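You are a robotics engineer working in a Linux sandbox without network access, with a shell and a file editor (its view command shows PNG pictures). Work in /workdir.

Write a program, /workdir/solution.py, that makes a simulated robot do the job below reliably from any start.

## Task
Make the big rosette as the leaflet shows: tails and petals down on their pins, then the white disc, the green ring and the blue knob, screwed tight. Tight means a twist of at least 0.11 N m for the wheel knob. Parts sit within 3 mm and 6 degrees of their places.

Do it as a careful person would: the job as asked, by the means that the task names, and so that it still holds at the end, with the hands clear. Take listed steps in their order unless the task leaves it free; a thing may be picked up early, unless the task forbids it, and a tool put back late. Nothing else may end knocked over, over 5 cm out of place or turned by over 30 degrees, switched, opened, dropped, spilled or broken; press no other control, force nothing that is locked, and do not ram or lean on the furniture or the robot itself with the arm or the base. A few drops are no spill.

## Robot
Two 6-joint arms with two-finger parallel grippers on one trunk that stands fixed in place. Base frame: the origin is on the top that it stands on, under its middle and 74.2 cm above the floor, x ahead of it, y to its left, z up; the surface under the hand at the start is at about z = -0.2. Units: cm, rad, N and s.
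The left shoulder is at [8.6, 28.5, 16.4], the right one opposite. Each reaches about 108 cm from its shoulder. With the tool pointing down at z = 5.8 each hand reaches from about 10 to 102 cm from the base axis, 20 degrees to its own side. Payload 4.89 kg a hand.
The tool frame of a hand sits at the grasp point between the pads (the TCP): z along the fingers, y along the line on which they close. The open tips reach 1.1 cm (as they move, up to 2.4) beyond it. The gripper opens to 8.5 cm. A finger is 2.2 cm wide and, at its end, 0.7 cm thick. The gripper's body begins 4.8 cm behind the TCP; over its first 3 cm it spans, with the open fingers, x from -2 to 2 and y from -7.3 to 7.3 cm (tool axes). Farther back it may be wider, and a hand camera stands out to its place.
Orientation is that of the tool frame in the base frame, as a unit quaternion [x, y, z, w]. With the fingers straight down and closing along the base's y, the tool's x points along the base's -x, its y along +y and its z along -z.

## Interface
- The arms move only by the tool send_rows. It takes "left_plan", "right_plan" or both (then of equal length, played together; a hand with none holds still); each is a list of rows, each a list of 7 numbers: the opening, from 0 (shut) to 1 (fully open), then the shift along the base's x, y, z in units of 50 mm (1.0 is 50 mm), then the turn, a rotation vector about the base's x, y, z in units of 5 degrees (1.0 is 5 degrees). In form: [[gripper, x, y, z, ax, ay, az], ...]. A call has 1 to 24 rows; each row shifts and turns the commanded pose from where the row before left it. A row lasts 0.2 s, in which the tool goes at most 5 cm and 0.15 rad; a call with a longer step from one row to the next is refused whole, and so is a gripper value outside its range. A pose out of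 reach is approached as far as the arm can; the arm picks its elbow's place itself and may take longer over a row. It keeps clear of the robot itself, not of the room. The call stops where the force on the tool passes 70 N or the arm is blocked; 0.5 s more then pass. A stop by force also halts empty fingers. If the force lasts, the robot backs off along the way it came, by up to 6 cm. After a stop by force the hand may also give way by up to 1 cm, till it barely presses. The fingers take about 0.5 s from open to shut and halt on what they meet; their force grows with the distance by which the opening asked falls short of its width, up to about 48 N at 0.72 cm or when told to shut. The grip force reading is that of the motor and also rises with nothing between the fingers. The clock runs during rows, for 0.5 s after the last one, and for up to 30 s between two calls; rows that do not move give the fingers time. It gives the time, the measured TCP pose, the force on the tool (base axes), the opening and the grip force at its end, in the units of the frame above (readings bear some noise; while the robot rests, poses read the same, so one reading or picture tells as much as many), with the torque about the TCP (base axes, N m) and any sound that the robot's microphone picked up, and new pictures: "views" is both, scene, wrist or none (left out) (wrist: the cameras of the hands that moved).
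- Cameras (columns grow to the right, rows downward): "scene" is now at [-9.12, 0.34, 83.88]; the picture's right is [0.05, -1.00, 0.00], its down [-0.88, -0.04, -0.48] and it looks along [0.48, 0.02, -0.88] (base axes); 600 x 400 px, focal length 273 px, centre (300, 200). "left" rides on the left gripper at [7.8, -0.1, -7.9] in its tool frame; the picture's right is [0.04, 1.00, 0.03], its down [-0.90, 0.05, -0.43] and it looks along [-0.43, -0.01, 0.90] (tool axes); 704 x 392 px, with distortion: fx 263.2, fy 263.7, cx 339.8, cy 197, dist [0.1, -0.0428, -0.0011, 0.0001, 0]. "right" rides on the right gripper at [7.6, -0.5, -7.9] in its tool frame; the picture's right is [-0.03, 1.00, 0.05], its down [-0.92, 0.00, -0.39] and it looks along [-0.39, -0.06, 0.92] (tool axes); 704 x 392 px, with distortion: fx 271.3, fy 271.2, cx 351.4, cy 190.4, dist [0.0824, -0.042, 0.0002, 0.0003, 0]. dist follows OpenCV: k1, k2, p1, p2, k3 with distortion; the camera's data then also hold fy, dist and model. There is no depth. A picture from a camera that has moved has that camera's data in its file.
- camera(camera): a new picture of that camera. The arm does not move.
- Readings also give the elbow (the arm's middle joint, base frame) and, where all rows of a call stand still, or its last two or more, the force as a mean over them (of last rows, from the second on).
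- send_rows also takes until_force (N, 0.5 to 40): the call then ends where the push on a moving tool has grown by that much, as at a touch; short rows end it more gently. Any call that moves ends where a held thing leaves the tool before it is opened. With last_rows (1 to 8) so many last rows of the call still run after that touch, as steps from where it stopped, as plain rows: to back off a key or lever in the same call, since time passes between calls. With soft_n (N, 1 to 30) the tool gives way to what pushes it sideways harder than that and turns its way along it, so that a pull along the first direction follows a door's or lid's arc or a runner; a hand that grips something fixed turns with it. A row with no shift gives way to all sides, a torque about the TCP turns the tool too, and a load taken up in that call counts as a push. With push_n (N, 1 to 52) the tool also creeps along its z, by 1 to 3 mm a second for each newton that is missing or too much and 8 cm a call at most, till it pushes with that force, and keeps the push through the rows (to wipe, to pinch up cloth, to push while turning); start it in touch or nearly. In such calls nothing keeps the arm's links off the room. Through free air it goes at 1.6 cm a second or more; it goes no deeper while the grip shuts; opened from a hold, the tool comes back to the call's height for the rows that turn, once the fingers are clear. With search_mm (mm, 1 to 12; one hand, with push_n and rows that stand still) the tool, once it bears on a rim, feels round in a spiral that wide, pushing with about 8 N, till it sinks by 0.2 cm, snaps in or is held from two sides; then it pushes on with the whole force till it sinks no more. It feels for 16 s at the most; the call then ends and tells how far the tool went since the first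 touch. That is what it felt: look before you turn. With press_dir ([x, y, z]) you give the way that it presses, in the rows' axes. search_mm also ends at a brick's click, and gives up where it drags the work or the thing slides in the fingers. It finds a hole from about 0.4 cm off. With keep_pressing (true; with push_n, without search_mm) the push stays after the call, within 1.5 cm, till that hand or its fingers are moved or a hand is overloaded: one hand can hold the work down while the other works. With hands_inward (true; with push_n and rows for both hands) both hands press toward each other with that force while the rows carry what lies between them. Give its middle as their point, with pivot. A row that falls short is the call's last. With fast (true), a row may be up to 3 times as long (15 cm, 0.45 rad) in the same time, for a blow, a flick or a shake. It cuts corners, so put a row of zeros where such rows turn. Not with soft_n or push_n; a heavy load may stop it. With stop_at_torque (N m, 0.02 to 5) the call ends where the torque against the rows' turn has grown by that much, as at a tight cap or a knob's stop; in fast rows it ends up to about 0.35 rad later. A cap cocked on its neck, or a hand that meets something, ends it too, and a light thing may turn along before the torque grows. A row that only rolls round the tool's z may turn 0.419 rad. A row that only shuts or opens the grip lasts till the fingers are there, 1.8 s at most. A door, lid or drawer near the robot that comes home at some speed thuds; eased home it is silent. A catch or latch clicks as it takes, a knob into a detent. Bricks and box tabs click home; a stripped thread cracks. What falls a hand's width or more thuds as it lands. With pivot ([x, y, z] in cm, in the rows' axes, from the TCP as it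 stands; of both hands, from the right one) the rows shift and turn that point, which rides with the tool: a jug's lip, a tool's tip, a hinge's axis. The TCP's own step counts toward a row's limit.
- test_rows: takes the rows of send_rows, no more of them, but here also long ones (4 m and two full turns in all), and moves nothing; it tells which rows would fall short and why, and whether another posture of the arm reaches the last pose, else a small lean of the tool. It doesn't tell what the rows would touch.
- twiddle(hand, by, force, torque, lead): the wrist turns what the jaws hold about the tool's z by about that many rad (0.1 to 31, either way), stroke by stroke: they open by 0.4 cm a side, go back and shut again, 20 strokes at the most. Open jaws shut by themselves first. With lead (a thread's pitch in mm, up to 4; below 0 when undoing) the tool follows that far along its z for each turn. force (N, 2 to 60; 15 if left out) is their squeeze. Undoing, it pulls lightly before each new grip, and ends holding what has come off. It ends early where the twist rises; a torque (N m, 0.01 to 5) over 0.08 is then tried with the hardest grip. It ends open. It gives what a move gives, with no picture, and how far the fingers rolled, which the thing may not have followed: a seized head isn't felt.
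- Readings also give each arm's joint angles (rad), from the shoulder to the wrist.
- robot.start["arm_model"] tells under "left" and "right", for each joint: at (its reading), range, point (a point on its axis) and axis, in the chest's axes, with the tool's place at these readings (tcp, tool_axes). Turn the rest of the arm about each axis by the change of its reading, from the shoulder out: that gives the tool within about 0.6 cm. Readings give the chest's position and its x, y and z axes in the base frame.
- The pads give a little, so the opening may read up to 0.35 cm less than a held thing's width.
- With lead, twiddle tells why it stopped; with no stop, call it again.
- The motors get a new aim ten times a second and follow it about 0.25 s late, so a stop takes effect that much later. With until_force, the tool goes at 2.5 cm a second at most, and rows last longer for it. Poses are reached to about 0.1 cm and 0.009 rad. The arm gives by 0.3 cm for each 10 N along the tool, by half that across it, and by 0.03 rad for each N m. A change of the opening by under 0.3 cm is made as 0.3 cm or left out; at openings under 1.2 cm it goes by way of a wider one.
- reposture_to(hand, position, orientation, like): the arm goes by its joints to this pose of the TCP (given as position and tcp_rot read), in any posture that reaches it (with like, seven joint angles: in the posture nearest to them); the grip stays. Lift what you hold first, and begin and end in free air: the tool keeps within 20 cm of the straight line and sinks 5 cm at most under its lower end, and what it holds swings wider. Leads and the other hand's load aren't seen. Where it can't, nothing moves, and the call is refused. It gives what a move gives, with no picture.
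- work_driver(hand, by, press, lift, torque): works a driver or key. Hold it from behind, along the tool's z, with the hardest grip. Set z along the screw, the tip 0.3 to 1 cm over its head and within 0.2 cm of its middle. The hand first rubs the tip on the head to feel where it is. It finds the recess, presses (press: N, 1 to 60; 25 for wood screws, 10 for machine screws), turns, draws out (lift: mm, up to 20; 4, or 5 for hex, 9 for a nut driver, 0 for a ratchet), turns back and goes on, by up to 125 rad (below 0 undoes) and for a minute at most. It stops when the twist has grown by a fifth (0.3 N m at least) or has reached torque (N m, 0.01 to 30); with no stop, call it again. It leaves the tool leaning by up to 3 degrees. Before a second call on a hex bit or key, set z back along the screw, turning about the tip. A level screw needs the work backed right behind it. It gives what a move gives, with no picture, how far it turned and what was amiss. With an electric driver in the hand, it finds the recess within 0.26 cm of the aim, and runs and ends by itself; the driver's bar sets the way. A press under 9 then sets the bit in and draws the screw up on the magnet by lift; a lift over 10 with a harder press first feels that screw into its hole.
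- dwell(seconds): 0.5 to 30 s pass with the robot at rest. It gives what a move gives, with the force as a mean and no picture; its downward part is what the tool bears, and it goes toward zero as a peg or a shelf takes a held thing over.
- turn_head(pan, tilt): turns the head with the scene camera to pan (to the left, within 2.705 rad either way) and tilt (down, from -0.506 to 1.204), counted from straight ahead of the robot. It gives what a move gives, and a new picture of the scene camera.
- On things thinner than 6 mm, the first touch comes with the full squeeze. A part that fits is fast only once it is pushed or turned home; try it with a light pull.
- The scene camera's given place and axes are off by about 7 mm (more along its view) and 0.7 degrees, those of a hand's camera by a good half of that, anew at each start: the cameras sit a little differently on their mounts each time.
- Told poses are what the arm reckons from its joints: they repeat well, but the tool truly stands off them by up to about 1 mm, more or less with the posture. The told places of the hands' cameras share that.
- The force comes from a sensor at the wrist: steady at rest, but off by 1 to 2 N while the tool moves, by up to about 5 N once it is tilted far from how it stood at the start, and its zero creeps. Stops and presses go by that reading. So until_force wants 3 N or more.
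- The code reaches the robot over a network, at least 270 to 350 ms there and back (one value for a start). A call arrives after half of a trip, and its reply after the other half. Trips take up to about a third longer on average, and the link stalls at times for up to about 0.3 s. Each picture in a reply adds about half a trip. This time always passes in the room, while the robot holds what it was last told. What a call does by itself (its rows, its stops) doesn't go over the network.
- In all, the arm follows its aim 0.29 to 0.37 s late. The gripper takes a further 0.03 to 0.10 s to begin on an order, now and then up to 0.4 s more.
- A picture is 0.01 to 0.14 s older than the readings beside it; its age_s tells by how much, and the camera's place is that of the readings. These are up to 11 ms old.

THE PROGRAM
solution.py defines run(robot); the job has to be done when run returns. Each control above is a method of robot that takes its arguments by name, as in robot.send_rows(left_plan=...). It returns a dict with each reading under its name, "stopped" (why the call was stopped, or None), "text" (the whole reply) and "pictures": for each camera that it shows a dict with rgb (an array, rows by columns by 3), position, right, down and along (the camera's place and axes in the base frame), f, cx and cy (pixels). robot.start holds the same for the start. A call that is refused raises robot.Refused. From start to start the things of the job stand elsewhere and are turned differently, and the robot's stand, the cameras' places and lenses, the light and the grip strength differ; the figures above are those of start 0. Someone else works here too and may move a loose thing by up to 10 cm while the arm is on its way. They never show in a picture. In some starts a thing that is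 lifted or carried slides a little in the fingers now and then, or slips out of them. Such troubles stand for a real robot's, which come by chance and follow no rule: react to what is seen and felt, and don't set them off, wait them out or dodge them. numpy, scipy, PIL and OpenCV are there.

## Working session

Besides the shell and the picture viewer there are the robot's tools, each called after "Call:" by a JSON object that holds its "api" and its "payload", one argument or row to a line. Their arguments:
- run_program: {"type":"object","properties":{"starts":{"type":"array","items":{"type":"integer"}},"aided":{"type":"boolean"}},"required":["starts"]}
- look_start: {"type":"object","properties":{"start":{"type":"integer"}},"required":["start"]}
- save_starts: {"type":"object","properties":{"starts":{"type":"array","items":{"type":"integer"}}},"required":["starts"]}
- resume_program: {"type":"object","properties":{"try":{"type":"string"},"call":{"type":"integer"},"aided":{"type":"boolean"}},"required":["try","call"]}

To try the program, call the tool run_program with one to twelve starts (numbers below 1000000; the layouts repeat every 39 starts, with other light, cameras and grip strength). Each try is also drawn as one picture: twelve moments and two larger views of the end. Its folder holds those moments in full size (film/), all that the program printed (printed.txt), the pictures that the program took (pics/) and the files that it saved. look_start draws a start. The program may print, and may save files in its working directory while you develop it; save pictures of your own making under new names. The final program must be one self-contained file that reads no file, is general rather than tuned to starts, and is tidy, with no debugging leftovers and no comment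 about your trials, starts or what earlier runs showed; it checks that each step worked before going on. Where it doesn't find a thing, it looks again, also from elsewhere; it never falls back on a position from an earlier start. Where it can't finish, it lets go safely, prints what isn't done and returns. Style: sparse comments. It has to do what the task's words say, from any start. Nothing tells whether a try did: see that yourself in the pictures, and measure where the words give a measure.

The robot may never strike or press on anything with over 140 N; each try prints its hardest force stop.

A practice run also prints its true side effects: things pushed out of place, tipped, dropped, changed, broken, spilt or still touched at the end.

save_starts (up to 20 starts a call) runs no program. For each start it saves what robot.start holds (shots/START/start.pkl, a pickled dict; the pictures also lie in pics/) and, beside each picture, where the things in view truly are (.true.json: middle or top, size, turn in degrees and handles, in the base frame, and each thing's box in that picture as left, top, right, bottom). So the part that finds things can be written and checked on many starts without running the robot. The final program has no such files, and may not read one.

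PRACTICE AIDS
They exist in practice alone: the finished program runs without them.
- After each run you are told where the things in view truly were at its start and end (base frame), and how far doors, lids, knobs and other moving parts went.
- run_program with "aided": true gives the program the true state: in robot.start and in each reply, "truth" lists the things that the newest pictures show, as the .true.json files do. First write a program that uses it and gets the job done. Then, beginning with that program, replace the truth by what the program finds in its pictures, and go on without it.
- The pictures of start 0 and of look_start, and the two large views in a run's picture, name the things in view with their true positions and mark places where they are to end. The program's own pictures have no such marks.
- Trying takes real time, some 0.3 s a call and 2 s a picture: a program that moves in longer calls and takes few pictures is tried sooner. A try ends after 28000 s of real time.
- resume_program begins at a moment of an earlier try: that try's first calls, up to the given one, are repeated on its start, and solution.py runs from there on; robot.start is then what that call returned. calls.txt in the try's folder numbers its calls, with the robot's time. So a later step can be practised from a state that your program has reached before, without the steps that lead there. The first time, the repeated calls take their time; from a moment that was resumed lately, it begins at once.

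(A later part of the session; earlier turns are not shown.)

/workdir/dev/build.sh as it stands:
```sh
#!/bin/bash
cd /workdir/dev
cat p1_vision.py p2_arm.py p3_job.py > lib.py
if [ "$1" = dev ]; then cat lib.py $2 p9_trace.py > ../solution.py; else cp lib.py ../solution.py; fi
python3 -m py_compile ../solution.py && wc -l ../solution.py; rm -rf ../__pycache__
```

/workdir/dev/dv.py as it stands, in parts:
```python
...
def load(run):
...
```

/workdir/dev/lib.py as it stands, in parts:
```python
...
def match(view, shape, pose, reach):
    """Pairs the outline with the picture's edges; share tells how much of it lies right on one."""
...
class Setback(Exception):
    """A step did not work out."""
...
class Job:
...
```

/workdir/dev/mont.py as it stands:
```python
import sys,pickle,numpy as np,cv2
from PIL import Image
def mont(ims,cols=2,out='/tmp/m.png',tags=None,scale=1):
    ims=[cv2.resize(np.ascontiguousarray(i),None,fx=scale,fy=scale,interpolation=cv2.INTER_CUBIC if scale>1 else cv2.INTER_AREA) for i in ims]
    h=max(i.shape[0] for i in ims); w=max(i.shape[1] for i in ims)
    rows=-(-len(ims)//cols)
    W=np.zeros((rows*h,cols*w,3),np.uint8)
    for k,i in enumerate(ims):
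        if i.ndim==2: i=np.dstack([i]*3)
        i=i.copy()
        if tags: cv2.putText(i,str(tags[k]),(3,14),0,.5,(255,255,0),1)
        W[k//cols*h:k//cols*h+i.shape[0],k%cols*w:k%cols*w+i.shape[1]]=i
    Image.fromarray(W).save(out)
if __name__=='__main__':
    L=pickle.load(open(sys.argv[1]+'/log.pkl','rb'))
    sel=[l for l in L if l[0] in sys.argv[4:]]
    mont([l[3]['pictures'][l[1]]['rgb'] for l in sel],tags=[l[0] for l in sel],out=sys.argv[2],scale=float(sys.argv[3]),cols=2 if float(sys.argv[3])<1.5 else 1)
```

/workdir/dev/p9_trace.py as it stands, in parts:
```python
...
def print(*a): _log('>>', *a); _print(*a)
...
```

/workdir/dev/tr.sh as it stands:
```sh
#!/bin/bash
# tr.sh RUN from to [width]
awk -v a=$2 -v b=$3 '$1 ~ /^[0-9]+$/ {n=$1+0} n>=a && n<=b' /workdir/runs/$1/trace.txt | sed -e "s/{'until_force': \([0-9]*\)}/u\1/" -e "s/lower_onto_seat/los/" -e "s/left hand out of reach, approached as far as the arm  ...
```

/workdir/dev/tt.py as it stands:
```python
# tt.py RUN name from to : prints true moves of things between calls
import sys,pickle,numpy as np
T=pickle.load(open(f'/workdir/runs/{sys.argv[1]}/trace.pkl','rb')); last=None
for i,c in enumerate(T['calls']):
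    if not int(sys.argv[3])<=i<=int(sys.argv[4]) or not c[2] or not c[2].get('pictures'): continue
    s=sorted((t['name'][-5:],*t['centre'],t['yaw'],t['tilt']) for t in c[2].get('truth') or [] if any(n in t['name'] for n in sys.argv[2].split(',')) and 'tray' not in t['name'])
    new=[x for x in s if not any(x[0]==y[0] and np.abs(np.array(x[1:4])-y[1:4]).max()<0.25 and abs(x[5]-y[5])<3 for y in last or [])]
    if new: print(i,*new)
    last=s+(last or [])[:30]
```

```bash
cd /workdir; cat > dev/p4_slide.py <<'E'


# ---- practice only: slides the backing far and stops ----
_ways = [np.array([-7.0, 0.0]), np.zeros(2)]
Job.way_to_room = lambda job, view: _ways.pop(0)
def _stop(job, attempt): raise Setback("stop")
Job.add_part = _stop
E
dev/build.sh dev p4_slide.py; dev/tr.sh 037_start88 325 470 150 | grep -v "^   fit" | grep -E "SETBACK|STOP|drag|set_down" | head -50; python3 dev/tt.py 037_start88 petal 320 480 | head -30
```

```text
1369 ../solution.py
!! SETBACK the petal has to be laid aside first
327 free_hand/set_down/can_go every row is in reach
328 t798 free_hand/set_down l  p [31.67,6.96,8.0] w 3.4 F [0.2,-0.5,-0.7] M [0.05,0.05,0.02] {STOP row 5 (left hand): the held thing left the tool; th
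!! SETBACK the left arm is held up
!! SETBACK the petal is out of reach
!! SETBACK the petal has been moved
!! SETBACK the petal has been moved
!! SETBACK the petal has been moved
!! SETBACK the fingers have missed
400 t984 pick/take/feel l u4 p [32.74,8.01,3.67] w 5.6 F [1.4,1.2,2.2] M [-0.28,0.12,0.04] {STOP row 4 (left'}
!! SETBACK something is in the way of the fingers
412 t1010 pick/take/feel l u4 p [32.45,8.0,3.62] w 5.6 F [0.9,1.0,2.6] M [-0.18,0.03,0.02] {STOP row 4 (left'}
!! SETBACK something is in the way of the fingers
419 t1028 drag_clear l  p [33.48,9.08,9.94] w 0.0 F [0.7,-0.4,1.1] M [0.07,0.1,-0.01] 
420 t1031 drag_clear l u10 p [33.27,9.22,3.94] w 0.0 F [0.9,-0.2,0.5] M [0.05,0.13,0.01] 
421 t1034 drag_clear/feel l u4 p [33.33,9.16,3.08] w 0.0 F [1.4,-0.5,3.2] M [-0.04,0.14,-0.01] {STOP row 8 (left'}
422 t1038 drag_clear l {'push_n': 4,'press_dir': [0,0,-1]} p [32.38,6.94,2.45] w 0.0 F [1.1,1.9,4.8] M [0.02,0.06,0.02] 
423 t1040 drag_clear l  p [32.66,6.79,8.86] w 0.0 F [-0.4,-0.5,0.0] M [0.09,-0.05,-0.02] 
!! SETBACK the petal is hemmed in
434 t1064 pick/take/feel l u4 p [32.16,8.29,3.62] w 5.56 F [1.1,1.4,2.3] M [-0.15,0.05,0.03] {STOP row 4 (left'}
!! SETBACK something is in the way of the fingers
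445 t1089 pick/take/feel l u4 p [32.61,8.28,3.67] w 5.56 F [0.9,0.4,1.9] M [-0.13,0.05,0.04] {STOP row 4 (left'}
!! SETBACK something is in the way of the fingers
456 t1114 pick/take/feel l u4 p [31.75,8.27,3.5] w 5.56 F [1.0,0.4,1.6] M [-0.08,0.04,0.01] {STOP row 5 (left'}
!! SETBACK something is in the way of the fingers
463 t1139 drag_clear r  p [33.62,6.71,9.94] w 0.0 F [-0.9,-0.4,1.1] M [0.04,-0.14,-0.05] 
464 t1140 drag_clear r  p [33.35,6.5,9.6] w 0.0 F [-0.6,-0.4,1.1] M [0.07,-0.09,-0.03] 
465 t1144 drag_clear r u10 p [32.8,8.14,3.95] w 0.0 F [0.2,0.0,1.0] M [-0.01,-0.01,0.0] 
466 t1146 drag_clear/feel r u4 p [32.84,8.16,2.71] w 0.0 F [0.1,-0.4,2.1] M [0.0,-0.05,0.02] {STOP row 9 (righ'}
467 t1150 drag_clear r {'push_n': 4,'press_dir': [0,0,-1]} p [33.19,5.63,2.15] w 0.0 F [0.1,-0.4,1.2] M [0.05,-0.03,-0.01] 
468 t1152 drag_clear r  p [33.73,3.63,8.97] w 0.0 F [-0.1,-0.7,0.4] M [0.11,-0.04,0.0] 
!! SETBACK the petal is hemmed in
325 ('petal', 34.1, 16.8, 5.9, -178.0, 0) ('petal', 38.8, 21.3, 1.1, 126.0, 0) ('petal', 39.7, 12.3, 1.1, -114.0, 0) ('petal', 44.0, 21.9, 1.1, 66.0, 0) ('petal', 44.9, 12.8, 1.1, -55.0, 0) ('petal', 47.1, 17.6, 1.1, 6.0, 0)
331 ('petal', 34.7, 8.3, 1.2, -175.0, 90)
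389 ('petal', 33.0, 9.3, 0.2, -175.0, 22)
426 ('petal', 32.5, 9.4, 0.2, -180.0, 21)
```

Call:
{"api": "run_program", "payload": {
  "starts": [88],
  "aided": true
}}

```text
start 88: the program ran to its end; ended at 142 s after 65 calls; force stops 0; side effects: none; picture: runs/038_start88/film.png
truly, at the start (base frame, cm): rosette backing middle [38.3, 16.8, 1.5], turned -84.0 degrees; rosette petal middle [27.3, -11.4, 0.6], turned 92.0 degrees; rosette petal middle [28.6, -20.0, 0.6], turned -85.0 degrees; rosette petal middle [37.3, -10.5, 0.6], turned 88.0 degrees; rosette petal middle [37.0, -20.8, 0.6], turned 144.0 degrees; rosette petal middle [45.6, -5.5, 0.6], turned -78.0 degrees; rosette petal middle [45.8, -18.5, 0.6], turned -85.0 degrees; rosette tail middle [23.8, 53.1, 0.6], turned -154.0 degrees; rosette tail middle [25.8, 47.4, 0.6], turned -171.0 degrees; rosette tail middle [26.7, 41.6, 0.6], turned -171.0 degrees; rosette disc middle [37.4, 52.9, 0.3], turned 140.0 degrees; rosette ring middle [40.6, 36.6, 0.0], turned -27.0 degrees; wheel knob middle [23.0, 35.9, 0.2], turned -89.0 degrees; big rosette leaflet middle [61.2, 17.6, 12.3], turned -88.0 degrees; petal tray middle [36.8, -13.7, -0.2], turned -85.0 degrees; rosette parts tray middle [32.8, 44.4, -0.2], turned -81.0 degrees
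truly, at the end (base frame, cm): rosette backing middle [31.4, 16.5, 1.5], turned -80.0 degrees; rosette petal middle [27.3, -11.4, 0.6], turned 92.0 degrees; rosette petal middle [28.6, -20.0, 0.6], turned -85.0 degrees; rosette petal middle [37.3, -10.5, 0.6], turned 88.0 degrees; rosette petal middle [37.0, -20.8, 0.6], turned 144.0 degrees; rosette petal middle [45.6, -5.5, 0.6], turned -78.0 degrees; rosette petal middle [45.8, -18.5, 0.6], turned -85.0 degrees; rosette tail middle [23.8, 53.1, 0.6], turned -154.0 degrees; rosette tail middle [25.8, 47.4, 0.6], turned -171.0 degrees; rosette tail middle [26.7, 41.6, 0.6], turned -171.0 degrees; rosette disc middle [37.4, 52.9, 0.3], turned 140.0 degrees; rosette ring middle [40.6, 36.6, 0.0], turned -27.0 degrees; wheel knob middle [23.0, 35.9, 0.2], turned -89.0 degrees; white t-shirt middle [40.7, -39.1, 2.2], its own corners (two of the hem, then the upper outer ends) [[32.8, -39.8, -0.8], [40.0, -38.7, -0.8], [45.9, -48.7, -0.8], [35.0, -31.5, -0.8]], the middle of its top edge [49.2, -41.1, -0.4], 20% lying open; big rosette leaflet middle [61.2, 17.6, 12.3], turned -88.0 degrees; rosette parts tray middle [32.8, 44.4, -0.2], turned -81.0 degrees
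@ 47 stop
@ 48 stop
@ 49 stop
@ 50 stop
@ 51 stop
@ 52 stop
@ 53 stop
@ 54 stop
@ 55 stop
@ 56 stop
@ 57 stop
@ 58 stop
@ 59 stop
@ 60 stop
@ 61 stop
@ 62 stop
Not done: white tail, orange tail, green tail, orange petal, orange petal, orange petal, orange petal, orange petal, orange petal, white disc, green ring, blue knob, tightening the knob. Reason: stop.
calls 65 cpu 8
```

```bash
cd /workdir; cat dev/p9_trace.py | head -90; cat dev/tt.py; ls runs | wc -l
```

```text
# ---- development tracer ----
import pickle as _pk, sys as _sys, traceback as _tb, time as _time
_T = dict(calls=[], fits=[], lines=[], n=0)
def _r(x, k=2): return np.round(np.asarray(x, float), k).tolist()
def _log(*a): _T['lines'].append(' '.join(str(x) for x in a))
def _who():
    f = _sys._getframe(2); out = []
    while f:
        n = f.f_code.co_name
        if n == 'run': break
        if n[0] not in '<_' and n not in ('send', 'wrapped', 'persist', 'add_part', 'put_on', 'go', 'best_of', 'fit_or_search'): out.append(n)
        f = f.f_back
    return '/'.join(out[::-1][-3:])
class _Spy:
    def __init__(s, robot):
        s._r, s.start, s.Refused = robot, robot.start, robot.Refused
        s._keep('start', {}, robot.start)
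    def _keep(s, name, kw, r):
        for c, p in (r.get('pictures') or {}).items(): p['id'] = (_T['n'], c)
        q = dict(r); q['pictures'] = {c: {k: v for k, v in p.items() if k != 'rgb'} for c, p in (r.get('pictures') or {}).items()}
        _T['calls'].append((name, kw, q))
    def __getattr__(s, name):
        def wrapped(**kw):
            _T['n'] += 1
            try: r = getattr(s._r, name)(**kw)
            except s.Refused as e:
                _log(_T['n'], name, 'REFUSED', e); _T['calls'].append((name, kw, None)); raise
            s._keep(name, kw, r)
            h = _T['h'] = kw.get('hand') or ('left' if 'left_plan' in kw else 'right' if 'right_plan' in kw else _T.get('h', 'left'))
            o = {k: v for k, v in kw.items() if 'plan' not in k and k not in ('views', 'hand', 'pivot')}
            if h + '_position' in r:
                extra = {k: (v[:22] if k == 'stopped' and 'changed by as much' in v else v) for k, v in r.items() if not k.startswith(('left_', 'right_', 'left joints', 'right joints', 'stops so', 'stopped in', 'chest', 'head', 'text', 'pictures', 'truth', 'time')) and v}
                _log(_T['n'], f"t{r['time']:.0f}", _who(), h[0], o or '', 'p', r[h + '_position'], 'w', r[h + '_grip_width'], 'F', _r(r[h + '_wrist_force'], 1), 'M', r[h + '_moment'], extra or '')
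                if 'pivot' in kw: _log('      ', [(t['name'][-4:], t['centre'], t['yaw'], t['tilt']) for t in r.get('truth') or [] if t['name'][-4:] in ('knob', 'king')])
            elif name != 'camera': _log(_T['n'], _who(), r['text'][:200].replace('\n', ' | '))
            return r
        return wrapped
_vi = View.__init__
def _init(s, picture, mount, mount_error, width):
    _vi(s, picture, mount, mount_error, width); s.id = picture.get('id'); s.args = (mount, width)
View.__init__ = _init
_fit = fit
def fit(views, shape, guess, spread, *a, **kw):
    f = _fit(views, shape, guess, spread, *a, **kw); w = _who()
    _T['fits'].append(dict(who=w, views=[(v.id, v.args, v.mount_error.copy(), v.screens) for v in views], shape=[tuple(p) for p in shape], guess=guess, spread=spread, a=a, kw=kw, pose=f.pose, share=f.share))
    if 'sightings' not in w and 'leaflet' not in w and 'spot_' not in w and not (a and len(a[0]) == 5):
        d = inv(guess) @ f.pose
        _log('   fit', len(_T['fits']) - 1, w, [v.id[0] for v in views], f'share {f.share:.2f} at', _r(f.pose[:3, 3]), f'yaw {heading(f.pose) / DEG:.1f} tilt {tilt(f.pose) / DEG:.1f} d', _r(d[:3, 3]), _r(step_between(np.eye(4), d)[3:] / DEG, 1))
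    return f
_fos = fit_or_search
def fit_or_search(views, shape, guess, *a, **kw):
    n = len(_T['fits']); f = _fos(views, shape, guess, *a, **kw)
    if not f.share: _log('   NOFIT'); return f
    k = [i for i in range(n, len(_T['fits'])) if _T['fits'][i]['pose'] is f.pose][0]; _T['fits'][k]['chosen'] = True
    if k > n:
        d = inv(guess) @ f.pose; _log('   WIDE', k, f'share {f.share:.2f} at', _r(f.pose[:3, 3]), 'd', _r(d[:3, 3]), _r(step_between(np.eye(4), d)[3:] / DEG, 1))
    return f
_cal = calibrate
def calibrate(views, *a):
    f, s = _cal(views, *a)
    _log('   cal', [v.id[0] for v in views], f'share {f.share:.2f} size {s:.4f}', _r(f.pose[:3, 3]), f'{heading(f.pose) / DEG:.1f}', _r(views[0].mount_error, 3))
    return f, s
def _si(s, *a):
    Exception.__init__(s, *a); _log('!! SETBACK', *a); _print('@', _T['n'], *a)
Setback.__init__ = _si
_print = print
def print(*a): _log('>>', *a); _print(*a)
_run = run
def run(robot):
    t = _time.process_time()
    try: _run(_Spy(robot))
    except SystemError: pass
    except Exception: _print(_tb.format_exc()[-500:])
    finally:
        _print('calls', _T['n'], 'cpu', round(_time.process_time() - t))
        open('trace.txt', 'w').write('\n'.join(_T['lines']) + '\n'); _pk.dump(_T, open('trace.pkl', 'wb'))
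_gap, _is = Job.gap, Job.is_seated
def _gap2(j, step, pose):
    g = _gap(j, step, pose)
    if _sys._getframe(1).f_code.co_name == 'lower_onto_seat': _log('GAP', step, round(g, 2))
    return g
def _is2(j, step, view):
    ok = _is(j, step, view)
    if not ok and _sys._getframe(1).f_code.co_name == 'inspect': _log('INSPECT', step)
    return ok
Job.gap, Job.is_seated = _gap2, _is2
# tt.py RUN name from to : prints true moves of things between calls
import sys,pickle,numpy as np
T=pickle.load(open(f'/workdir/runs/{sys.argv[1]}/trace.pkl','rb')); last=None
for i,c in enumerate(T['calls']):
    if not int(sys.argv[3])<=i<=int(sys.argv[4]) or not c[2] or not c[2].get('pictures'): continue
    s=sorted((t['name'][-5:],*t['centre'],t['yaw'],t['tilt']) for t in c[2].get('truth') or [] if any(n in t['name'] for n in sys.argv[2].split(',')) and 'tray' not in t['name'])
    new=[x for x in s if not any(x[0]==y[0] and np.abs(np.array(x[1:4])-y[1:4]).max()<0.25 and abs(x[5]-y[5])<3 for y in last or [])]
    if new: print(i,*new)
    last=s+(last or [])[:30]
103
```

```bash
cd /workdir; sed -n 1,472p dev/p1_vision.py
```

```text
"""Makes the big rosette. Parts are found, gripped and seated by fitting their outlines to hand camera pictures."""
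import copy
import itertools
from collections import namedtuple

import cv2
import numpy as np
from numpy.linalg import inv, norm
from scipy.ndimage import gaussian_filter1d
from scipy.spatial.distance import cdist
from scipy.spatial.transform import Rotation

DEG = np.pi / 180


# Poses are 4x4 matrices, lengths are in cm.

def pose_of(position, axes):
    pose = np.eye(4)
    pose[:3, :3], pose[:3, 3] = axes, position
    return pose


def shift(x=0.0, y=0.0, z=0.0):
    return pose_of([x, y, z], np.eye(3))


def turn(x=0.0, y=0.0, z=0.0):
    return pose_of(0, Rotation.from_rotvec([x, y, z]).as_matrix())


def nudge(step):
    return pose_of(step[:3], Rotation.from_rotvec(step[3:6]).as_matrix())


def step_between(a, b):
    """Shift and rotation vector, in the outer axes, that lead from pose a to pose b."""
    return np.r_[b[:3, 3] - a[:3, 3], Rotation.from_matrix(b[:3, :3] @ a[:3, :3].T).as_rotvec()]


def stepped(pose, step):
    return pose_of(pose[:3, 3] + step[:3], nudge(step)[:3, :3] @ pose[:3, :3])


def carry(pose, points):
    return np.asarray(points) @ pose[:3, :3].T + pose[:3, 3]


def heading(pose):
    return np.arctan2(pose[1, 0], pose[0, 0])


def tilt(pose):
    return np.arccos(np.clip(abs(pose[2, 2]), 0, 1))


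def level(pose):
    return shift(*pose[:3, 3]) @ turn(z=heading(pose))


def apart(a, b):
    return norm(a[:2, 3] - b[:2, 3])


def lifted(points, z):
    return np.c_[points, np.broadcast_to(z, len(points))]


# A shape is a list of upright prisms, each with samples of its outline. Those with corners are solid.
# blue_side is -1 where an outline is bluer inside, 1 where it is bluer outside, and 0 where it may be either.

Prism = namedtuple("Prism", "points normals low high weight corners blue_side", defaults=[0])
BEVEL = 0.06


def disk(radius, low, high, count, at=(0, 0), blue_side=0):
    angles = (np.arange(count) + 0.5) * 2 * np.pi / count
    normals = np.c_[np.cos(angles), np.sin(angles)]
    points = radius * normals + at
    return Prism(points, normals, low, high, 1.0, points if high > low else None, blue_side)


def slab(corners, counts, low, high):
    corners = np.array(corners, float)
    points, normals = [], []
    for a, b, count in zip(corners, np.roll(corners, -1, 0), counts):
        points += [a + (b - a) * (i + 1) / (count + 1) for i in range(count)]
        normals += [(b - a)[::-1] * [1, -1] / norm(b - a)] * count
    return Prism(np.array(points), np.array(normals), low, high, 1.0, corners)


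def brass_tips(points, height):
    return Prism(np.array(points), np.zeros((len(points), 2)), height, height, 1.3, None)


def moved(shape, pose, scale=1.0, weight=1.0):
    axes, at, z = pose[:2, :2].T, pose[:2, 3], pose[2, 3]
    return [Prism(scale * p.points @ axes + at, p.normals @ axes, scale * p.low + z, scale * p.high + z,
                  p.weight * weight, None if p.corners is None else scale * p.corners @ axes + at, p.blue_side)
            for p in shape]


# The kit's proportions; its size is measured at each start. Tails and petals point along their x, holes behind.
HOLES = {"tail": [(-4.5, 0), (-1.5, 0)], "petal": [(-2.4, 0), (-0.8, 0)],
         "disc": [(0, 0)], "ring": [(0, 0)], "knob": [(0, 0)]}
SEATS = {"tail": [shift(7.7 - 0.4 * abs(k), 2.9 * k, 0.8) @ turn(z=14 * DEG * k) @ shift(4.5) for k in (-1, 0, 1)],
         "petal": [turn(z=60 * DEG * k) @ shift(5.3, 0, 1.6) for k in range(6)],
         "disc": [shift(z=2.4)], "ring": [shift(z=3.0)], "knob": [shift(z=4.0)]}
PINS = {kind: np.vstack([carry(seat, lifted(HOLES[kind], 0))[:, :2] for seat in SEATS[kind]])
        for kind in ("tail", "petal")}
PETAL_SIDE = [(-3.5, 0.59), (-1.3, 1.89), (0.3, 2.34), (1.5, 2.24), (2.5, 1.68), (3.2, 0.9)]
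SHAPES = {
    "backing": [disk(6.2, 0, 1.6, 90),
                slab([(5.5, -3.82), (12.6, -4.86), (13.5, -4), (13.5, 4), (12.6, 4.86), (5.5, 3.82)],
                     [14, 0, 16, 0, 14, 0], 0, 0.8),
                disk(0.355, 1.6, 4.93, 16), brass_tips(PINS["petal"], 2.36)]
               + [disk(0.235, 0.8, 1.45, 8, pin) for pin in PINS["tail"]],
    "tail": [slab([(-5.5, -1.19), (5.5, -1.19), (4.1, 0), (5.5, 1.19), (-5.5, 1.19)], [16, 4, 4, 16, 6], 0, 0.8)]
            + [disk(0.272, 0.8, 0.8, 10, hole) for hole in HOLES["tail"]],
    "petal": [slab([(x, -y) for x, y in PETAL_SIDE] + [(3.53, 0)] + PETAL_SIDE[::-1],
                   [6, 4, 3, 3, 2, 2, 2, 2, 3, 3, 4, 6, 3], 0, 0.8)]
             + [disk(0.272, 0.8, 0.8, 10, hole) for hole in HOLES["petal"]],
    "disc": [disk(4.99, 0, 0.6, 64), disk(1.49, 0.6, 1.6, 24), disk(0.42, 1.6, 1.6, 14)],
    "ring": [disk(2.895, 0, 0.95, 48), disk(1.548, 0.95, 0.95, 30)],
    "knob": [disk(1.895, 0, 1.4, 36, blue_side=-1), disk(1.515, 1.4, 1.4, 30, blue_side=1)],
}
ROUND = ("disc", "ring", "knob")

# The leaflet's border and printed grid, and where its view from above shows the three tails.
LEAFLET = [slab([(left, low), (right, low), (right, high), (left, high)], counts, 0, 0)
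           for left, right, low, high, counts in ((-21, 21, 0.45, 30.45, (14, 10, 10, 10)),
                                                  (-20.05, 20.05, 1.25, 14.35, (10, 5, 14, 5)),
                                                  (-10.05, 10.05, 1.25, 27.45, (0, 12, 6, 10)),
                                                  (0, 20.05, 1.25, 27.45, (0, 0, 0, 12)))]
DRAWN_TAILS = [np.linspace((15.08 + 1.5 * k, 4.0, 0), (15.08 + 1.85 * k, 2.6, 0), 6) for k in (-1, 0, 1)]


def tip_reach(width):
    """How far the finger tips stand beyond the TCP at this opening."""
    return np.sqrt(5.715 ** 2 - (width / 2 - 0.53) ** 2) - 3.29


def finger_solids(tool, width):
    tip, half = tip_reach(width), width / 2
    blocks = [[(1.1, half, half + 0.8, tip), (1.1, half, half + 1.6, tip - 3.8)],
              [(1.4, half, half + 2.2, tip - 3.6), (2.0, min(half, 1.0), half + 3.6, -4.8)]]
    return [carry(tool, [(sx * x, side * y, z) for x, y0, y1, z in block for sx in (-1, 1) for y in (y0, y1)])
            for block in blocks for side in (-1, 1)]


def solid(prism, pose):
    return carry(pose, np.r_[lifted(prism.corners, prism.low), lifted(prism.corners, prism.high)])


def solids(shape, pose):
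    return [solid(prism, pose) for prism in shape if prism.corners is not None]


def contrast(slope, colour, brightness):
    """Edge strength that counts a change of hue in full and a mere shadow little."""
    hue = (np.cross(slope, colour) ** 2).sum(-1) / brightness ** 2
    return np.sqrt(hue + 0.04 * (slope ** 2).sum(-1)) / brightness


def told_pose(picture):
    axes = np.c_[picture["right"], picture["down"], picture["along"]]
    return pose_of(picture["position"], Rotation.from_matrix(axes).as_matrix())


class View:
    """A hand camera's picture. The mount's error is an array shared by all views of that camera."""

    def __init__(self, picture, mount, mount_error, width):
        self.rgb = np.asarray(picture["rgb"], np.float32)
        self.focal = np.array([picture["f"], picture.get("fy", picture["f"])])
        self.centre = np.array([picture["cx"], picture["cy"]]) - 0.5
        self.dist = picture.get("dist", np.zeros(5))
        self.told, self.mount_error = told_pose(picture), mount_error
        self.tool = self.told @ inv(mount)
        self.screens = finger_solids(self.tool, width)
        rows, columns = self.rgb.shape[:2]
        spots = np.mgrid[60:columns - 60:30, 20:rows * 2 // 3:20].reshape(2, -1).T
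        self.grain = np.median(self.profiles(spots, np.tile([0.6, 0.8], (len(spots), 1)), 4)[1])

    @property
    def pose(self):
        return self.told @ nudge(self.mount_error)

    def seen_from(self, frame):
        view = copy.copy(self)
        view.told, view.screens = inv(frame) @ self.told, [carry(inv(frame), body) for body in self.screens]
        return view

    def hiding(self, bodies):
        view = copy.copy(self)
        view.screens = [*self.screens, *bodies]
        return view

    def project(self, points, camera=None):
        local = carry(inv(self.pose if camera is None else camera), points)
        depth = np.maximum(local[..., 2], 0.5)
        x, y = local[..., 0] / depth, local[..., 1] / depth
        r2 = np.minimum(x * x + y * y, 2.5)
        k1, k2, p1, p2, k3 = self.dist
        gain = 1 + r2 * (k1 + r2 * (k2 + r2 * k3))
        bent = [x * gain + 2 * p1 * x * y + p2 * (r2 + 2 * x * x), y * gain + p1 * (r2 + 2 * y * y) + 2 * p2 * x * y]
        return np.stack(bent, -1) * self.focal + self.centre

    def colours(self, pixels, image=None):
        pixels = pixels.astype(np.float32)
        return cv2.remap(self.rgb if image is None else image, pixels[..., 0], pixels[..., 1], cv2.INTER_CUBIC,
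                         borderMode=cv2.BORDER_REPLICATE)

    def covers(self, body, pixels, margin):
        hull = cv2.convexHull(self.project(body).astype(np.float32))[:, 0]
        outward = (np.roll(hull, -1, 0) - hull)[:, ::-1] * [1, -1]
        outward /= norm(outward, axis=1, keepdims=True) + 1e-9
        return (pixels @ outward.T - (hull * outward).sum(1)).max(-1) < margin

    def shows(self, pixels):
        seen = ((pixels > 4) & (pixels < np.array(self.rgb.shape[1::-1]) - 5)).all(-1)
        seen &= norm((pixels - self.centre) / self.focal, axis=-1) < 1.4
        for body in self.screens:
            seen &= ~self.covers(body, pixels, 4)
        return seen

    def profiles(self, pixels, normals, reach):
        """Offsets along the normals, the edge strength there, and how the colour turns toward blue."""
        offsets = np.arange(-reach - 2, reach + 2.1, 0.5)
        line = pixels[:, None] + offsets[:, None] * normals[:, None]
        along = (normals[:, ::-1] * [1, -1])[:, None]
        raw = sum(self.colours(line + k * along) for k in (-1, 0, 1)) / 3
        colour = gaussian_filter1d(raw, 1.6, axis=1, mode="nearest")
        slope = 2 * gaussian_filter1d(raw, 1.6, axis=1, order=1, mode="nearest")
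        strength = contrast(slope, colour, norm(colour, axis=2).mean(1, keepdims=True) + 30)
        return offsets, strength, slope / (colour + 15) @ [-1, -1, 2]

    def edges(self, pixels, normals, reach, blue_sides):
        """How far along each normal the likeliest edge lies; nan where there is none."""
        offsets, strength, bluing = self.profiles(pixels, normals, reach + 1)
        before, here, after = strength[:, 3:-5], strength[:, 4:-4], strength[:, 5:-3]
        peaks = np.where((here > before) & (here >= after) & (here > max(2.6 * self.grain, 0.004)), here, 0)
        peaks *= bluing[:, 4:-4] * blue_sides[:, None] >= 0
        best = np.arange(len(pixels)), (peaks * np.exp(-0.5 * (offsets[4:-4] / reach) ** 2)).argmax(1)
        fine = 0.25 * (before - after)[best] / np.minimum((before - 2 * here + after)[best], -1e-9)
        return np.where(peaks[best] > 0, offsets[4:-4][best[1]] + fine, np.nan)

    def brass(self, pixels, reach):
        """Offsets to the spots that are yellower than the orange around them; nan where there is none."""
        grid = np.mgrid[-10:10.1:0.5, -10:10.1:0.5].T
        radius = norm(grid, axis=-1)
        offsets = np.full(pixels.shape, np.nan)
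        for i, pixel in enumerate(pixels):
            patch = self.colours(pixel + grid)
            red, green, _ = np.median(patch[radius > 8], 0) + 1
            yellow = cv2.GaussianBlur(patch[..., 1] - patch[..., 0] * green / red, (0, 0), 1.5)
            noise = np.median(abs(yellow[radius > 8]))
            yellow *= radius < reach + 4
            if yellow.max() > max(5, 6 * noise) and red > 1.25 * green:
                mass = np.clip(yellow / yellow.max(), 0.35, 0.75) - 0.35
                offsets[i] = np.tensordot(mass, grid, 2) / mass.sum()
        return offsets

    def edge_map(self, corner, cells, cell, z):
        """Strength and direction of the edges on a grid (x by y) at height z, and which cells are in sight."""
        grid = np.indices(cells).transpose(1, 2, 0) * cell + corner
        pixels = self.project(np.dstack([grid, np.full(cells, z)]))
        blur = max(0.5, 0.4 * cell * self.focal[0] / (self.pose[2, 3] - z))
        colour = self.colours(pixels, cv2.GaussianBlur(self.rgb, (0, 0), blur))
        dx, dy = cv2.Sobel(colour, -1, 0, 1) / 8, cv2.Sobel(colour, -1, 1, 0) / 8
        brightness = cv2.blur(norm(colour, axis=2), (5, 5)) + 30
        xx, yy, rising, falling = (contrast(d, colour, brightness) ** 2 for d in (dx, dy, dx + dy, dx - dy))
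        return np.sqrt(xx + yy), np.arctan2((rising - falling) / 2, xx - yy) / 2, self.shows(pixels)


def outline(view, shape, pose):
    """Points, normals, weights and blue sides of the outline that the view should show, in the shape's frame."""
    eye = carry(inv(pose), view.pose[:3, 3])
    owner = np.concatenate([[i] * len(p.points) for i, p in enumerate(shape)])
    flat, normals = np.vstack([p.points for p in shape]), np.vstack([p.normals for p in shape])
    low, high, weights, blue_sides = np.array([(p.low, p.high, p.weight, p.blue_side) for p in shape])[owner].T
    facing = ((eye[:2] - flat) * normals).sum(1)
    z = np.where(facing > 0, low, high)
    slant = np.arctan2(facing, eye[2] - z)
    bevel = np.c_[normals * (np.cos(slant) - 1)[:, None], np.sign(slant) - np.sin(slant)]
    points = lifted(flat, z) + BEVEL * (high > low)[:, None] * bevel
    # A wall's foot is easily confused with its upper edge.
    weights = weights * np.where((high - low) * slant > 0.05, 0.4, 1)
    pixels = view.project(carry(pose, points))
    seen = view.shows(pixels)
    for i, prism in enumerate(shape):
        if prism.corners is not None:
            seen &= ~(view.covers(solid(prism, pose), pixels, 3) & (z < prism.high - 0.01) & (owner != i))
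    return points[seen], normals[seen], weights[seen], blue_sides[seen]


Matches = namedtuple("Matches", "points normals targets weights share")


def match(view, shape, pose, reach):
    """Pairs the outline with the picture's edges; share tells how much of it lies right on one."""
    points, normals, weights, blue_sides = outline(view, shape, pose)
    if len(points) < 12:
        return Matches(np.zeros((0, 3)), np.zeros((0, 2)), np.zeros(0), np.zeros(0), 0.0)
    pixels = view.project(carry(pose, points))
    along = view.project(carry(pose, points + 0.01 * lifted(normals[:, ::-1] * [-1, 1], 0))) - pixels
    across = along[:, ::-1] * [-1, 1] / (norm(along, axis=1, keepdims=True) + 1e-12)
    offsets = view.edges(pixels, across, reach, blue_sides)
    lines, tips = np.flatnonzero(normals.any(1)), np.flatnonzero(~normals.any(1))
    order = np.r_[lines, np.repeat(tips, 2)]
    offsets = np.r_[offsets[lines], view.brass(pixels[tips], min(reach, 4)).ravel()]
    across = np.r_[across[lines], np.tile(np.eye(2), (len(tips), 1))]
    found = np.isfinite(offsets)
    share = np.average(abs(offsets) < 1.2, weights=weights[order])
    targets = (pixels[order] * across).sum(1) + offsets
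    return Matches(points[order][found], across[found], targets[found], weights[order][found], share)


def misfit(view, matches, pose, camera=None, scale=1.0):
    return (view.project(carry(pose, scale * matches.points), camera) * matches.normals).sum(1) - matches.targets


def refine(errors, weights, values, spread, tolerance):
    """Robust least squares; spread is how far each value is expected to be from zero."""
    spread = np.maximum(spread, 1e-6)
    start = errors(values)
    slopes = np.stack([errors(values + 1e-5 * unit) - start for unit in np.eye(len(values))], 1) / 1e-5
    change = np.zeros(len(values))
    for k in (3, 2, 1.5, 1, 1, 1):
        trust = weights ** 2 / (1 + ((start + slopes @ change) / (k * tolerance)) ** 2) ** 2
        change = np.linalg.solve(slopes.T * trust @ slopes + np.diag(spread ** -2.0),
                                 -slopes.T * trust @ start - values / spread ** 2)
    return values + change


Fit = namedtuple("Fit", "pose share")
LYING = (2, 2, 0.5, 0.003, 0.003, 0.3)
TILTED = (0.4, 0.4, 1.0, 0.15, 0.15, 0.1)
ON_TABLE = (2, 2, 0.01, 0, 0, 0.3)
SEATED = (0.1, 0.1, 0.02, 0, 0, 0.04)


def fit(views, shape, guess, spread, reaches=(7, 4, 2, 2)):
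    """Draws the guessed pose onto the edges of all views."""
    values = np.zeros(6)
    for reach in reaches:
        found = [match(view, shape, guess @ nudge(values), reach) for view in views]
        values = refine(lambda x: np.concatenate([misfit(v, m, guess @ nudge(x)) for v, m in zip(views, found)]),
                        np.concatenate([m.weights for m in found]), values, spread, reach / 2)
    pose = guess @ nudge(values)
    return Fit(pose, min(match(view, shape, pose, 2).share for view in views))


def best_of(fits, floor=-np.inf):
    possible = (found for found in fits if found.pose[2, 3] > floor)
    return max(possible, key=lambda found: found.share, default=Fit(np.eye(4), 0.0))


def fit_or_search(views, shape, guess, spread, wider, floor=-np.inf):
    """The plain fit, unless one from a scattered guess with the wider spread meets clearly more edges."""
    plain = best_of([fit(views, shape, guess, spread)], floor)
    if plain.share > 0.85:
        return plain
    scatter = np.random.default_rng(0).normal(size=(12, 6)) * np.linspace(0, 1.5, 12)[:, None] * wider
    other = best_of([fit(views, shape, guess @ nudge(step), wider, (14, 8, 4, 2, 2)) for step in scatter], floor)
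    return other if other.share > plain.share + 0.1 else plain


def calibrate(views, shape, guess, size_spread):
    """Finds the error of the camera's mount from views all round a known shape, and that shape's pose and size."""
    count = len(views)
    spread = np.r_[2, 2, 1, 0, 0, 0.3, size_spread, [0.4] * 3, [0.005] * 3, [0.012] * 3 * count]
    values = np.zeros(len(spread))
    values[7:13] = views[0].mount_error

    def poses(x):
        return [shift(*slack) @ guess @ nudge(x) for slack in x[13:].reshape(count, 3)]

    def errors(x):
        return np.concatenate([misfit(v, m, pose, v.told @ nudge(x[7:13]), (1 + x[6]) / size)
                               for v, m, pose in zip(views, found, poses(x))])

    for reach in (16, 12, 8, 4, 2, 2, 2):
        size = 1 + values[6]
        sized = moved(shape[:2] if reach > 4 else shape, np.eye(4), size)
        found = [match(v, sized, pose, reach) for v, pose in zip(views, poses(values))]
        values = refine(errors, np.concatenate([m.weights for m in found]), values, spread, reach / 2)
        views[0].mount_error[:] = values[7:13]
    return Fit(guess @ nudge(values), min(m.share for m in found)), 1 + values[6]


def scan(view, shape, z, area, is_round, count, cell=0.15):
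    """The poses at height z in the area (two corners) where the shape's outline meets most edges."""
    bins = 12
    samples = []
    for prism in shape:
        if prism.normals.any() and np.ptp(prism.points) and np.ptp(prism.points, axis=0).max() > 2:
            above = [p.corners.astype(np.float32) for p in shape if p.corners is not None and p.high > prism.high]
            samples += [(*point, np.arctan2(normal[1], normal[0]), round(prism.high, 1))
                        for point, normal in zip(prism.points, prism.normals)
                        if all(cv2.pointPolygonTest(c, tuple(point), False) < 0 for c in above)]
    samples = np.array(samples[::1 + len(samples) // 120])
    extent = norm(samples[:, :2], axis=1).max()
    pad = int(extent / cell) + 2
    corner = np.array(area[0], float)
    nx, ny = ((area[1] - corner) / cell).astype(int) + 1
    responses = {}
    for height in set(samples[:, 3]):
        strength, direction, seen = view.edge_map(corner - pad * cell, (nx + 2 * pad, ny + 2 * pad), cell, z + height)
        sure = strength ** 2 / (strength ** 2 + 0.015 ** 2)
        maps = [np.where(seen, sure * np.cos(direction - k * np.pi / bins) ** 8, 0.2) for k in range(bins)]
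        responses[height] = [cv2.blur(cv2.dilate(m.astype(np.float32), np.ones((3, 3))), (2, 2)) for m in maps]
    best, best_angle = np.zeros((nx, ny), np.float32), np.zeros((nx, ny))
    for angle in np.linspace(0, 2 * np.pi, 1 if is_round else int(2.4 * extent / cell), endpoint=False):
        cells = np.rint(samples[:, :2] @ turn(z=angle)[:2, :2].T / cell).astype(int) + pad
        kinds = np.rint((samples[:, 2] + angle) * bins / np.pi).astype(int) % bins
        score = np.zeros((nx, ny), np.float32)
        for (i, j), k, height in zip(cells, kinds, samples[:, 3]):
            score += responses[height][k][i:i + nx, j:j + ny]
        best_angle[score > best] = angle
        best = np.maximum(best, score)
    window = np.ones((2 * int(1.2 / cell) + 1,) * 2)
    peaks = np.argwhere((best == cv2.dilate(best, window)) & (best > 0.3 * len(samples)))
    peaks = sorted(map(tuple, peaks), key=lambda peak: -best[peak])[:count]
    return [shift(*(corner + cell * np.array(peak)), z) @ turn(z=best_angle[peak]) for peak in peaks]


def find_leaflet(view, table):
    """The pose of the leaflet's face: x along its foot, y up the page, z toward the reader."""
    fits = []
    for x, angle in itertools.product(range(44, 65, 3), range(-105, -74, 6)):
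        face = shift(x, 10, table) @ turn(z=angle * DEG) @ turn(x=60 * DEG)
        fits += [fit([view], LEAFLET, face @ guess, (3, 3, 3, 0.01, 0.1, 0.1), (12, 7, 4, 2))
                 for guess in scan(view.seen_from(face), LEAFLET, 0, ((-24, -2), (24, 2)), True, 1, 0.4)]
    return best_of(fits)


def paint(view, points):
    """The colour at these points; the paler samples are left out, as they may be glare."""
    pixels = view.project(points)
    samples = view.colours(pixels[None])[0][view.shows(pixels)]
    samples = np.log(np.maximum(samples, 0) + 8) if len(samples) else np.zeros((1, 3))
    return np.median(samples[np.argsort(np.ptp(samples, axis=1))[len(samples) // 3:]], 0)


def likeness(colour, name):
    """Positive where the colour is the named one."""
    red, green, blue = colour
    return {"blue": blue - max(red, green),
            "green": min(green - red - 0.25, green - blue),
            "orange": min(red - green - 0.2, red - blue - 0.55),
            "white": min(0.5 - abs(red - blue), 0.24 - abs(red - green))}[name]


class Clutter:
    """The strong edges that a view shows around a place, but for specks (area in cm2)."""

    def __init__(self, view, centre, extent, z, faint=0.018, speck=0.0):
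        self.cell = 0.15 if view.pose[2, 3] - z < 30 else 0.2
        self.corner = centre - extent
        strength, _, self.seen = view.edge_map(self.corner, (int(2 * extent / self.cell),) * 2, self.cell, z)
        inner = cv2.erode(self.seen.astype(np.uint8), np.ones((3, 3))) > 0
        strength = cv2.blur(strength * inner, (3, 3))
        busy = strength > max(faint, 2.2 * np.median(np.r_[0, strength[inner]]))
        labels = cv2.connectedComponents(busy.astype(np.uint8))[1]
        calm = ~busy | (np.bincount(labels.ravel())[labels] * self.cell ** 2 < speck)
        self.distance = np.minimum(cv2.distanceTransform(calm.astype(np.uint8), cv2.DIST_L2, 5) * self.cell, 10)

    def clearance(self, points, unseen):
        cells = np.rint((points[..., :2] - self.corner) / self.cell).astype(int).clip(0, len(self.seen) - 1)
        cells = cells[..., 0], cells[..., 1]
        return np.minimum(self.distance[cells], np.where(self.seen[cells], 10, unseen))
```

```bash
cd /workdir; cat > dev/slips.py <<'E'
# lists real slips (part left the fingers) in all traces, and where the part came to rest
import glob,pickle,re,numpy as np,sys,os
for d in sorted(glob.glob('/workdir/runs/*')):
    if not os.path.exists(d+'/trace.pkl') or d.split('/')[-1]<(sys.argv[1:] or [''])[0]: continue
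    L=open(d+'/trace.txt').read().split('\n'); n=0; ev=[]
    for l in L:
        m=re.match(r'(\d+) ',l); n=int(m[1]) if m else n
        if 'left the tool' in l or 'slipped out' in l or l.startswith('DROP'):
            if not ev or n-ev[-1][0]>3: ev.append((n,'H' if l.startswith('DROP') else 'R'))
    if not ev: continue
    T=pickle.load(open(d+'/trace.pkl','rb')); out=[]
    for n,k in ev:
        til=[]
        for c in T['calls'][n+4:n+8]:
            if c[2] and c[2].get('pictures') and c[2].get('truth'):
                til=[(t['name'][-5:],t['tilt']) for t in c[2]['truth'] if t.get('tilt',0)>12 and 'leaflet' not in t['name'] and 'shirt' not in t['name']] or til
        out.append(f'{k}{n}{til or ""}')
    print(d.split('/')[-1],*out)
E
python3 dev/slips.py
```

```text
009_start6 R319
019_start2 R94
019_start6 R57
022_start1 H52[(' tail', 180)] H92[(' tail', 180)] H211[(' tail', 180), (' tail', 20)] H257[(' tail', 180)]
022_start3 H51 H110[(' tail', 21)]
022_start4 H54[(' tail', 17)] H95 H131[(' tail', 180), (' tail', 168)] H169[(' tail', 180), (' tail', 180)] H205[('petal', 20), (' tail', 180), (' tail', 180)] H242[('petal', 24), (' tail', 180), (' tail', 180)] H278[('petal', 38), (' tail', 180), (' tail', 180)] R302[(' tail', 180), (' tail', 180)] H354[('petal', 180), (' tail', 180), (' tail', 180)] H391[('petal', 23), ('petal', 180), (' tail', 180), (' tail', 180)] H434[('petal', 180), (' tail', 180), (' tail', 180)] H469[('petal', 180), (' tail', 180), (' tail', 180)] H523[('petal', 180), (' tail', 180), (' tail', 180), (' knob', 13)]
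022_start5 H52 H89 H125[(' tail', 180)] H166[(' tail', 180)]
024_start1 H54[(' tail', 169)] H94[(' tail', 180)] H165[(' tail', 180), (' tail', 18)] H207[(' tail', 180)] H282[('petal', 16), (' tail', 180)] H321[('petal', 90), (' tail', 180)] H460[('petal', 180), (' tail', 180)] H504[('petal', 180), ('petal', 180), (' tail', 180)] H580[('petal', 159), ('petal', 180), (' tail', 180)] H662[('petal', 180), ('petal', 180), (' tail', 180)] H686[('petal', 180), ('petal', 180), (' tail', 180), (' disc', 26)] H729[('petal', 180), ('petal', 180), (' tail', 180)] H768[('petal', 180), ('petal', 180), (' tail', 180)]
024_start3 H52 H106 H144[(' tail', 180)] H184[(' tail', 180)]
024_start5 H53 H92[(' tail', 180)] H130[(' tail', 180), (' tail', 166)] H179[(' tail', 180), (' tail', 180)] H200[('petal', 15), (' tail', 180), (' tail', 180)] H241[('petal', 15), ('petal', 23), (' tail', 180), (' tail', 180)] H281[('petal', 15), (' tail', 180), (' tail', 180)] H318[('petal', 15), (' tail', 180), (' tail', 180)] H356[(' tail', 180), (' tail', 180)] H403[('petal', 15), ('petal', 21), (' tail', 180), (' tail', 180), (' disc', 15)] H442[('petal', 15), ('petal', 16), (' tail', 180), (' tail', 180)] H481[('petal', 16), (' tail', 180), (' tail', 180), (' knob', 17)]
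024_start8 H52[(' tail', 21)] H99 H137 H183[('petal', 13)] H230 H267[('petal', 16)] H348[('petal', 180)] H390[('petal', 15), ('petal', 180)] H430[('petal', 14), ('petal', 180)] H469[('petal', 180)] H491[('petal', 180)] H555[('petal', 180), (' knob', 14)]
029_start14 R53 R267
030_start1 H52 H93 H184 H313[('petal', 17)] H351[('petal', 180)] H393[('petal', 180)] H457[('petal', 180)] H499[('petal', 180)] H554[('petal', 180)] H617[('petal', 180)] H657[('petal', 180), (' ring', 26)] H695[('petal', 180)]
030_start3 H52 H98 R171 H216 H255 H294 H332[('petal', 28), ('petal', 17)] H394[('petal', 159), ('petal', 28)] H432[('petal', 180), ('petal', 27), ('petal', 21), ('petal', 27)] H514[('petal', 180), ('petal', 27)] H561[('petal', 180), ('petal', 16)] H584[('petal', 180), ('petal', 16), (' ring', 13)] H626[('petal', 180), ('petal', 15)]
030_start5 H53[(' tail', 159)] H91[(' tail', 180), (' tail', 180)] H132[(' tail', 180), (' tail', 180), (' tail', 180)] H173[('petal', 17), (' tail', 180), (' tail', 180), (' tail', 180)] H210[(' tail', 180), (' tail', 180), (' tail', 180)] H249[('petal', 26), (' tail', 180), (' tail', 180), (' tail', 180)] H334[('petal', 27), (' tail', 180), (' tail', 180), (' tail', 180)] H407[(' tail', 180), (' tail', 180), (' tail', 180)] H448[(' tail', 180), (' tail', 180), (' tail', 180)] H475[('petal', 25), (' tail', 180), (' tail', 180), (' tail', 180), (' disc', 18)] H605[(' tail', 180), (' tail', 180), (' tail', 180)] H666[(' tail', 180), (' tail', 180), (' tail', 180)]
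031_start16 H53 H93 H116[(' tail', 18)] H180 H240 H303[('petal', 18)] H349[('petal', 180)] H400[('petal', 19), ('petal', 180)] H502[('petal', 180)] H528[('petal', 35), ('petal', 180)] R565[('petal', 29), ('petal', 180)] R587[('petal', 24), ('petal', 180)] H786[('petal', 180)] H811[('petal', 180)]
031_start17 H54 H76[(' tail', 155)]
031_start18 R51[(' tail', 23)]
032_start16 R806
032_start17 R305 R321 R377 R722
032_start18 R319 R446 R551 R643 R656
032_start19 R413 R661[('petal', 26)] R771
036_start50 R60
037_start88 R58 R328[('petal', 90)]
```

```bash
cd /workdir; python3 dev/tt.py 024_start8 petal 340 560 | cut -c1-330 | tail -12; ls runs/024_start8/pics | sed -n '100,140p' | tr '\n' ' '; cat dev/tv.py | head -40
```

```text
387 ('petal', 23.2, -22.6, 5.8, -123.0, 0)
393 ('petal', 27.9, -4.0, 0.2, -130.0, 15)
406 ('petal', 27.5, -5.3, 6.4, -130.0, 15)
407 ('petal', 29.0, -0.1, 5.8, -121.0, 2)
408 ('petal', 29.0, -0.1, 2.2, -120.0, 1)
411 ('petal', 29.1, -0.2, 1.1, -121.0, 1)
426 ('petal', 24.1, -32.4, 5.8, -117.0, 0)
433 ('petal', 33.0, -4.6, 0.2, -66.0, 14)
445 ('petal', 33.2, -5.9, 6.5, -66.0, 14)
446 ('petal', 34.0, -0.2, 6.0, -61.0, 1)
447 ('petal', 34.0, -0.2, 2.3, -61.0, 1)
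450 ('petal', 34.0, -0.2, 1.1, -60.0, 1)
152_left.png 153_left.json 153_left.png 154_left.json 154_left.png 159_left.json 159_left.png 165_left.json 165_left.png 172_left.json 172_left.png 174_left.json 174_left.png 175_left.json 175_left.png 180_left.json 180_left.png 185_left.json 185_left.png 186_left.json 186_left.png 188_left.json 188_left.png 191_left.json 191_left.png 193_left.json 193_left.png 194_left.json 194_left.png 195_left.json 195_left.png 197_left.json 197_left.png 198_left.json 198_left.png 199_left.json 199_left.png 200_left.json 200_left.png 201_left.json 201_left.png import os; os.environ['OMP_NUM_THREADS']=os.environ['OPENBLAS_NUM_THREADS']='1'
import sys,pickle,time,glob; sys.path.insert(0,'/workdir/dev')
from lib import *
from mont import mont
from PIL import Image
np.set_printoptions(precision=3,suppress=True,linewidth=170)
class Run:
    def __init__(s,name):
        s.dir=glob.glob(f'/workdir/runs/{name}')[0]; s.name=name; s.T=pickle.load(open(s.dir+'/trace.pkl','rb')); s.fits=s.T['fits']; s.calls=s.T['calls']; s.files={}
        for c in ('left','right','scene'):
            ids=[(i,c) for i,k in enumerate(s.calls) if k[2] and c in k[2]['pictures']]
            fs=sorted(glob.glob(f'{s.dir}/pics/*_{c}.png'),key=lambda f:int(os.path.basename(f).split('_')[0]))
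            s.files.update(zip(ids[::-1],fs[::-1]))
    def pic(s,id):
        p=dict(s.calls[id[0]][2]['pictures'][id[1]]); p['rgb']=np.array(Image.open(s.files[id]).convert('RGB')); return p
    def view(s,rec):
        id,(mount,width),err=rec[:3]; v=View(s.pic(id),mount,err.copy(),width); v.screens=rec[3] if len(rec)>3 else v.screens; v.id=id; v.truth=s.calls[id[0]][2].get('truth'); return v
    def get(s,i):
        f=s.fits[i]; return [s.view(r) for r in f['views']],[Prism(*p) for p in f['shape']],f
def draw(v,items,k=2,crop=None,screens=()):
    im=cv2.resize(np.clip(v.rgb*min(2,110/v.rgb.mean()),0,255).astype(np.uint8),None,fx=k,fy=k,interpolation=cv2.INTER_CUBIC); allp=[]
    for b in [*v.screens,*screens]: cv2.polylines(im,[cv2.convexHull(((v.project(b)+.5)*k).astype(np.int32))],True,(0,0,255))
    for sh,pose in items:
        p,n,w,_=outline(v,sh,pose)
        if not len(p): continue
        px=(v.project(carry(pose,p))+.5)*k; allp.append(px)
        for u in px: cv2.circle(im,tuple(u.astype(int)),1,(255,0,255),-1)
        m=match(v,sh,pose,2)
        if len(m.points):
          for u,e in zip((v.project(carry(pose,m.points))+.5)*k,misfit(v,m,pose)):
            if abs(e)<1.2: cv2.circle(im,tuple(u.astype(int)),1,(0,255,255),-1)
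    if crop and allp:
        a=np.vstack(allp); c=((a.min(0)+a.max(0))/2).astype(int); x=np.clip(c[0]-crop//2,0,im.shape[1]-crop); y=np.clip(c[1]-crop//2,0,max(0,im.shape[0]-crop)); im=im[y:y+crop,x:x+crop]
    return im
def show(items,k=1,crop=None,cols=2,out='/tmp/m.png'):
    ims=[];tags=[]
    for R,i in items:
        if isinstance(i,str):
            for f in [f for id,f in R.files.items() if id[0]==int(i[1:])]:
                ims.append(cv2.resize(np.array(Image.open(f).convert('RGB')),None,fx=k,fy=k)); tags.append(f'{R.name} {i}')
```

```bash
cd /workdir; python3 - <<'E'
import pickle
T=pickle.load(open('runs/024_start8/trace.pkl','rb'))
for i in (446,453):
    print(i,[(t['name'][-5:],t['centre'],t['yaw'],t['tilt']) for t in T['calls'][i][2]['truth'] if t['name'][-5:] in('petal',' tail')])
E
python3 dev/tv.py 024_start8 2 0 p446
```

```text
446 [('petal', [29.1, -0.2, 1.0], -121.0, 0), ('petal', [34.0, -0.2, 6.0], -61.0, 1), ('petal', [26.6, 4.1, 1.0], -179.0, 180), ('petal', [34.1, 8.4, 1.0], 60.0, 0), ('petal', [29.2, 8.4, 1.0], 119.0, 0), ('petal', [36.6, 4.2, 1.0], 1.0, 0), (' tail', [42.5, 0.2, 0.2], -16.0, 0), (' tail', [43.1, 4.0, 0.2], -2.0, 0), (' tail', [42.6, 7.8, 0.2], 14.0, 0)]
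453 [('petal', [29.0, -0.2, 1.0], -121.0, 0), ('petal', [33.9, -0.2, 1.0], -61.0, 0), ('petal', [26.6, 4.1, 1.0], -179.0, 180), ('petal', [34.1, 8.4, 1.0], 60.0, 0), ('petal', [29.1, 8.4, 1.0], 119.0, 0), ('petal', [36.6, 4.2, 1.0], 1.0, 0), (' tail', [42.4, 0.2, 0.2], -16.0, 0), (' tail', [43.0, 4.0, 0.2], -2.0, 0), (' tail', [42.6, 7.8, 0.2], 14.0, 0)]
```

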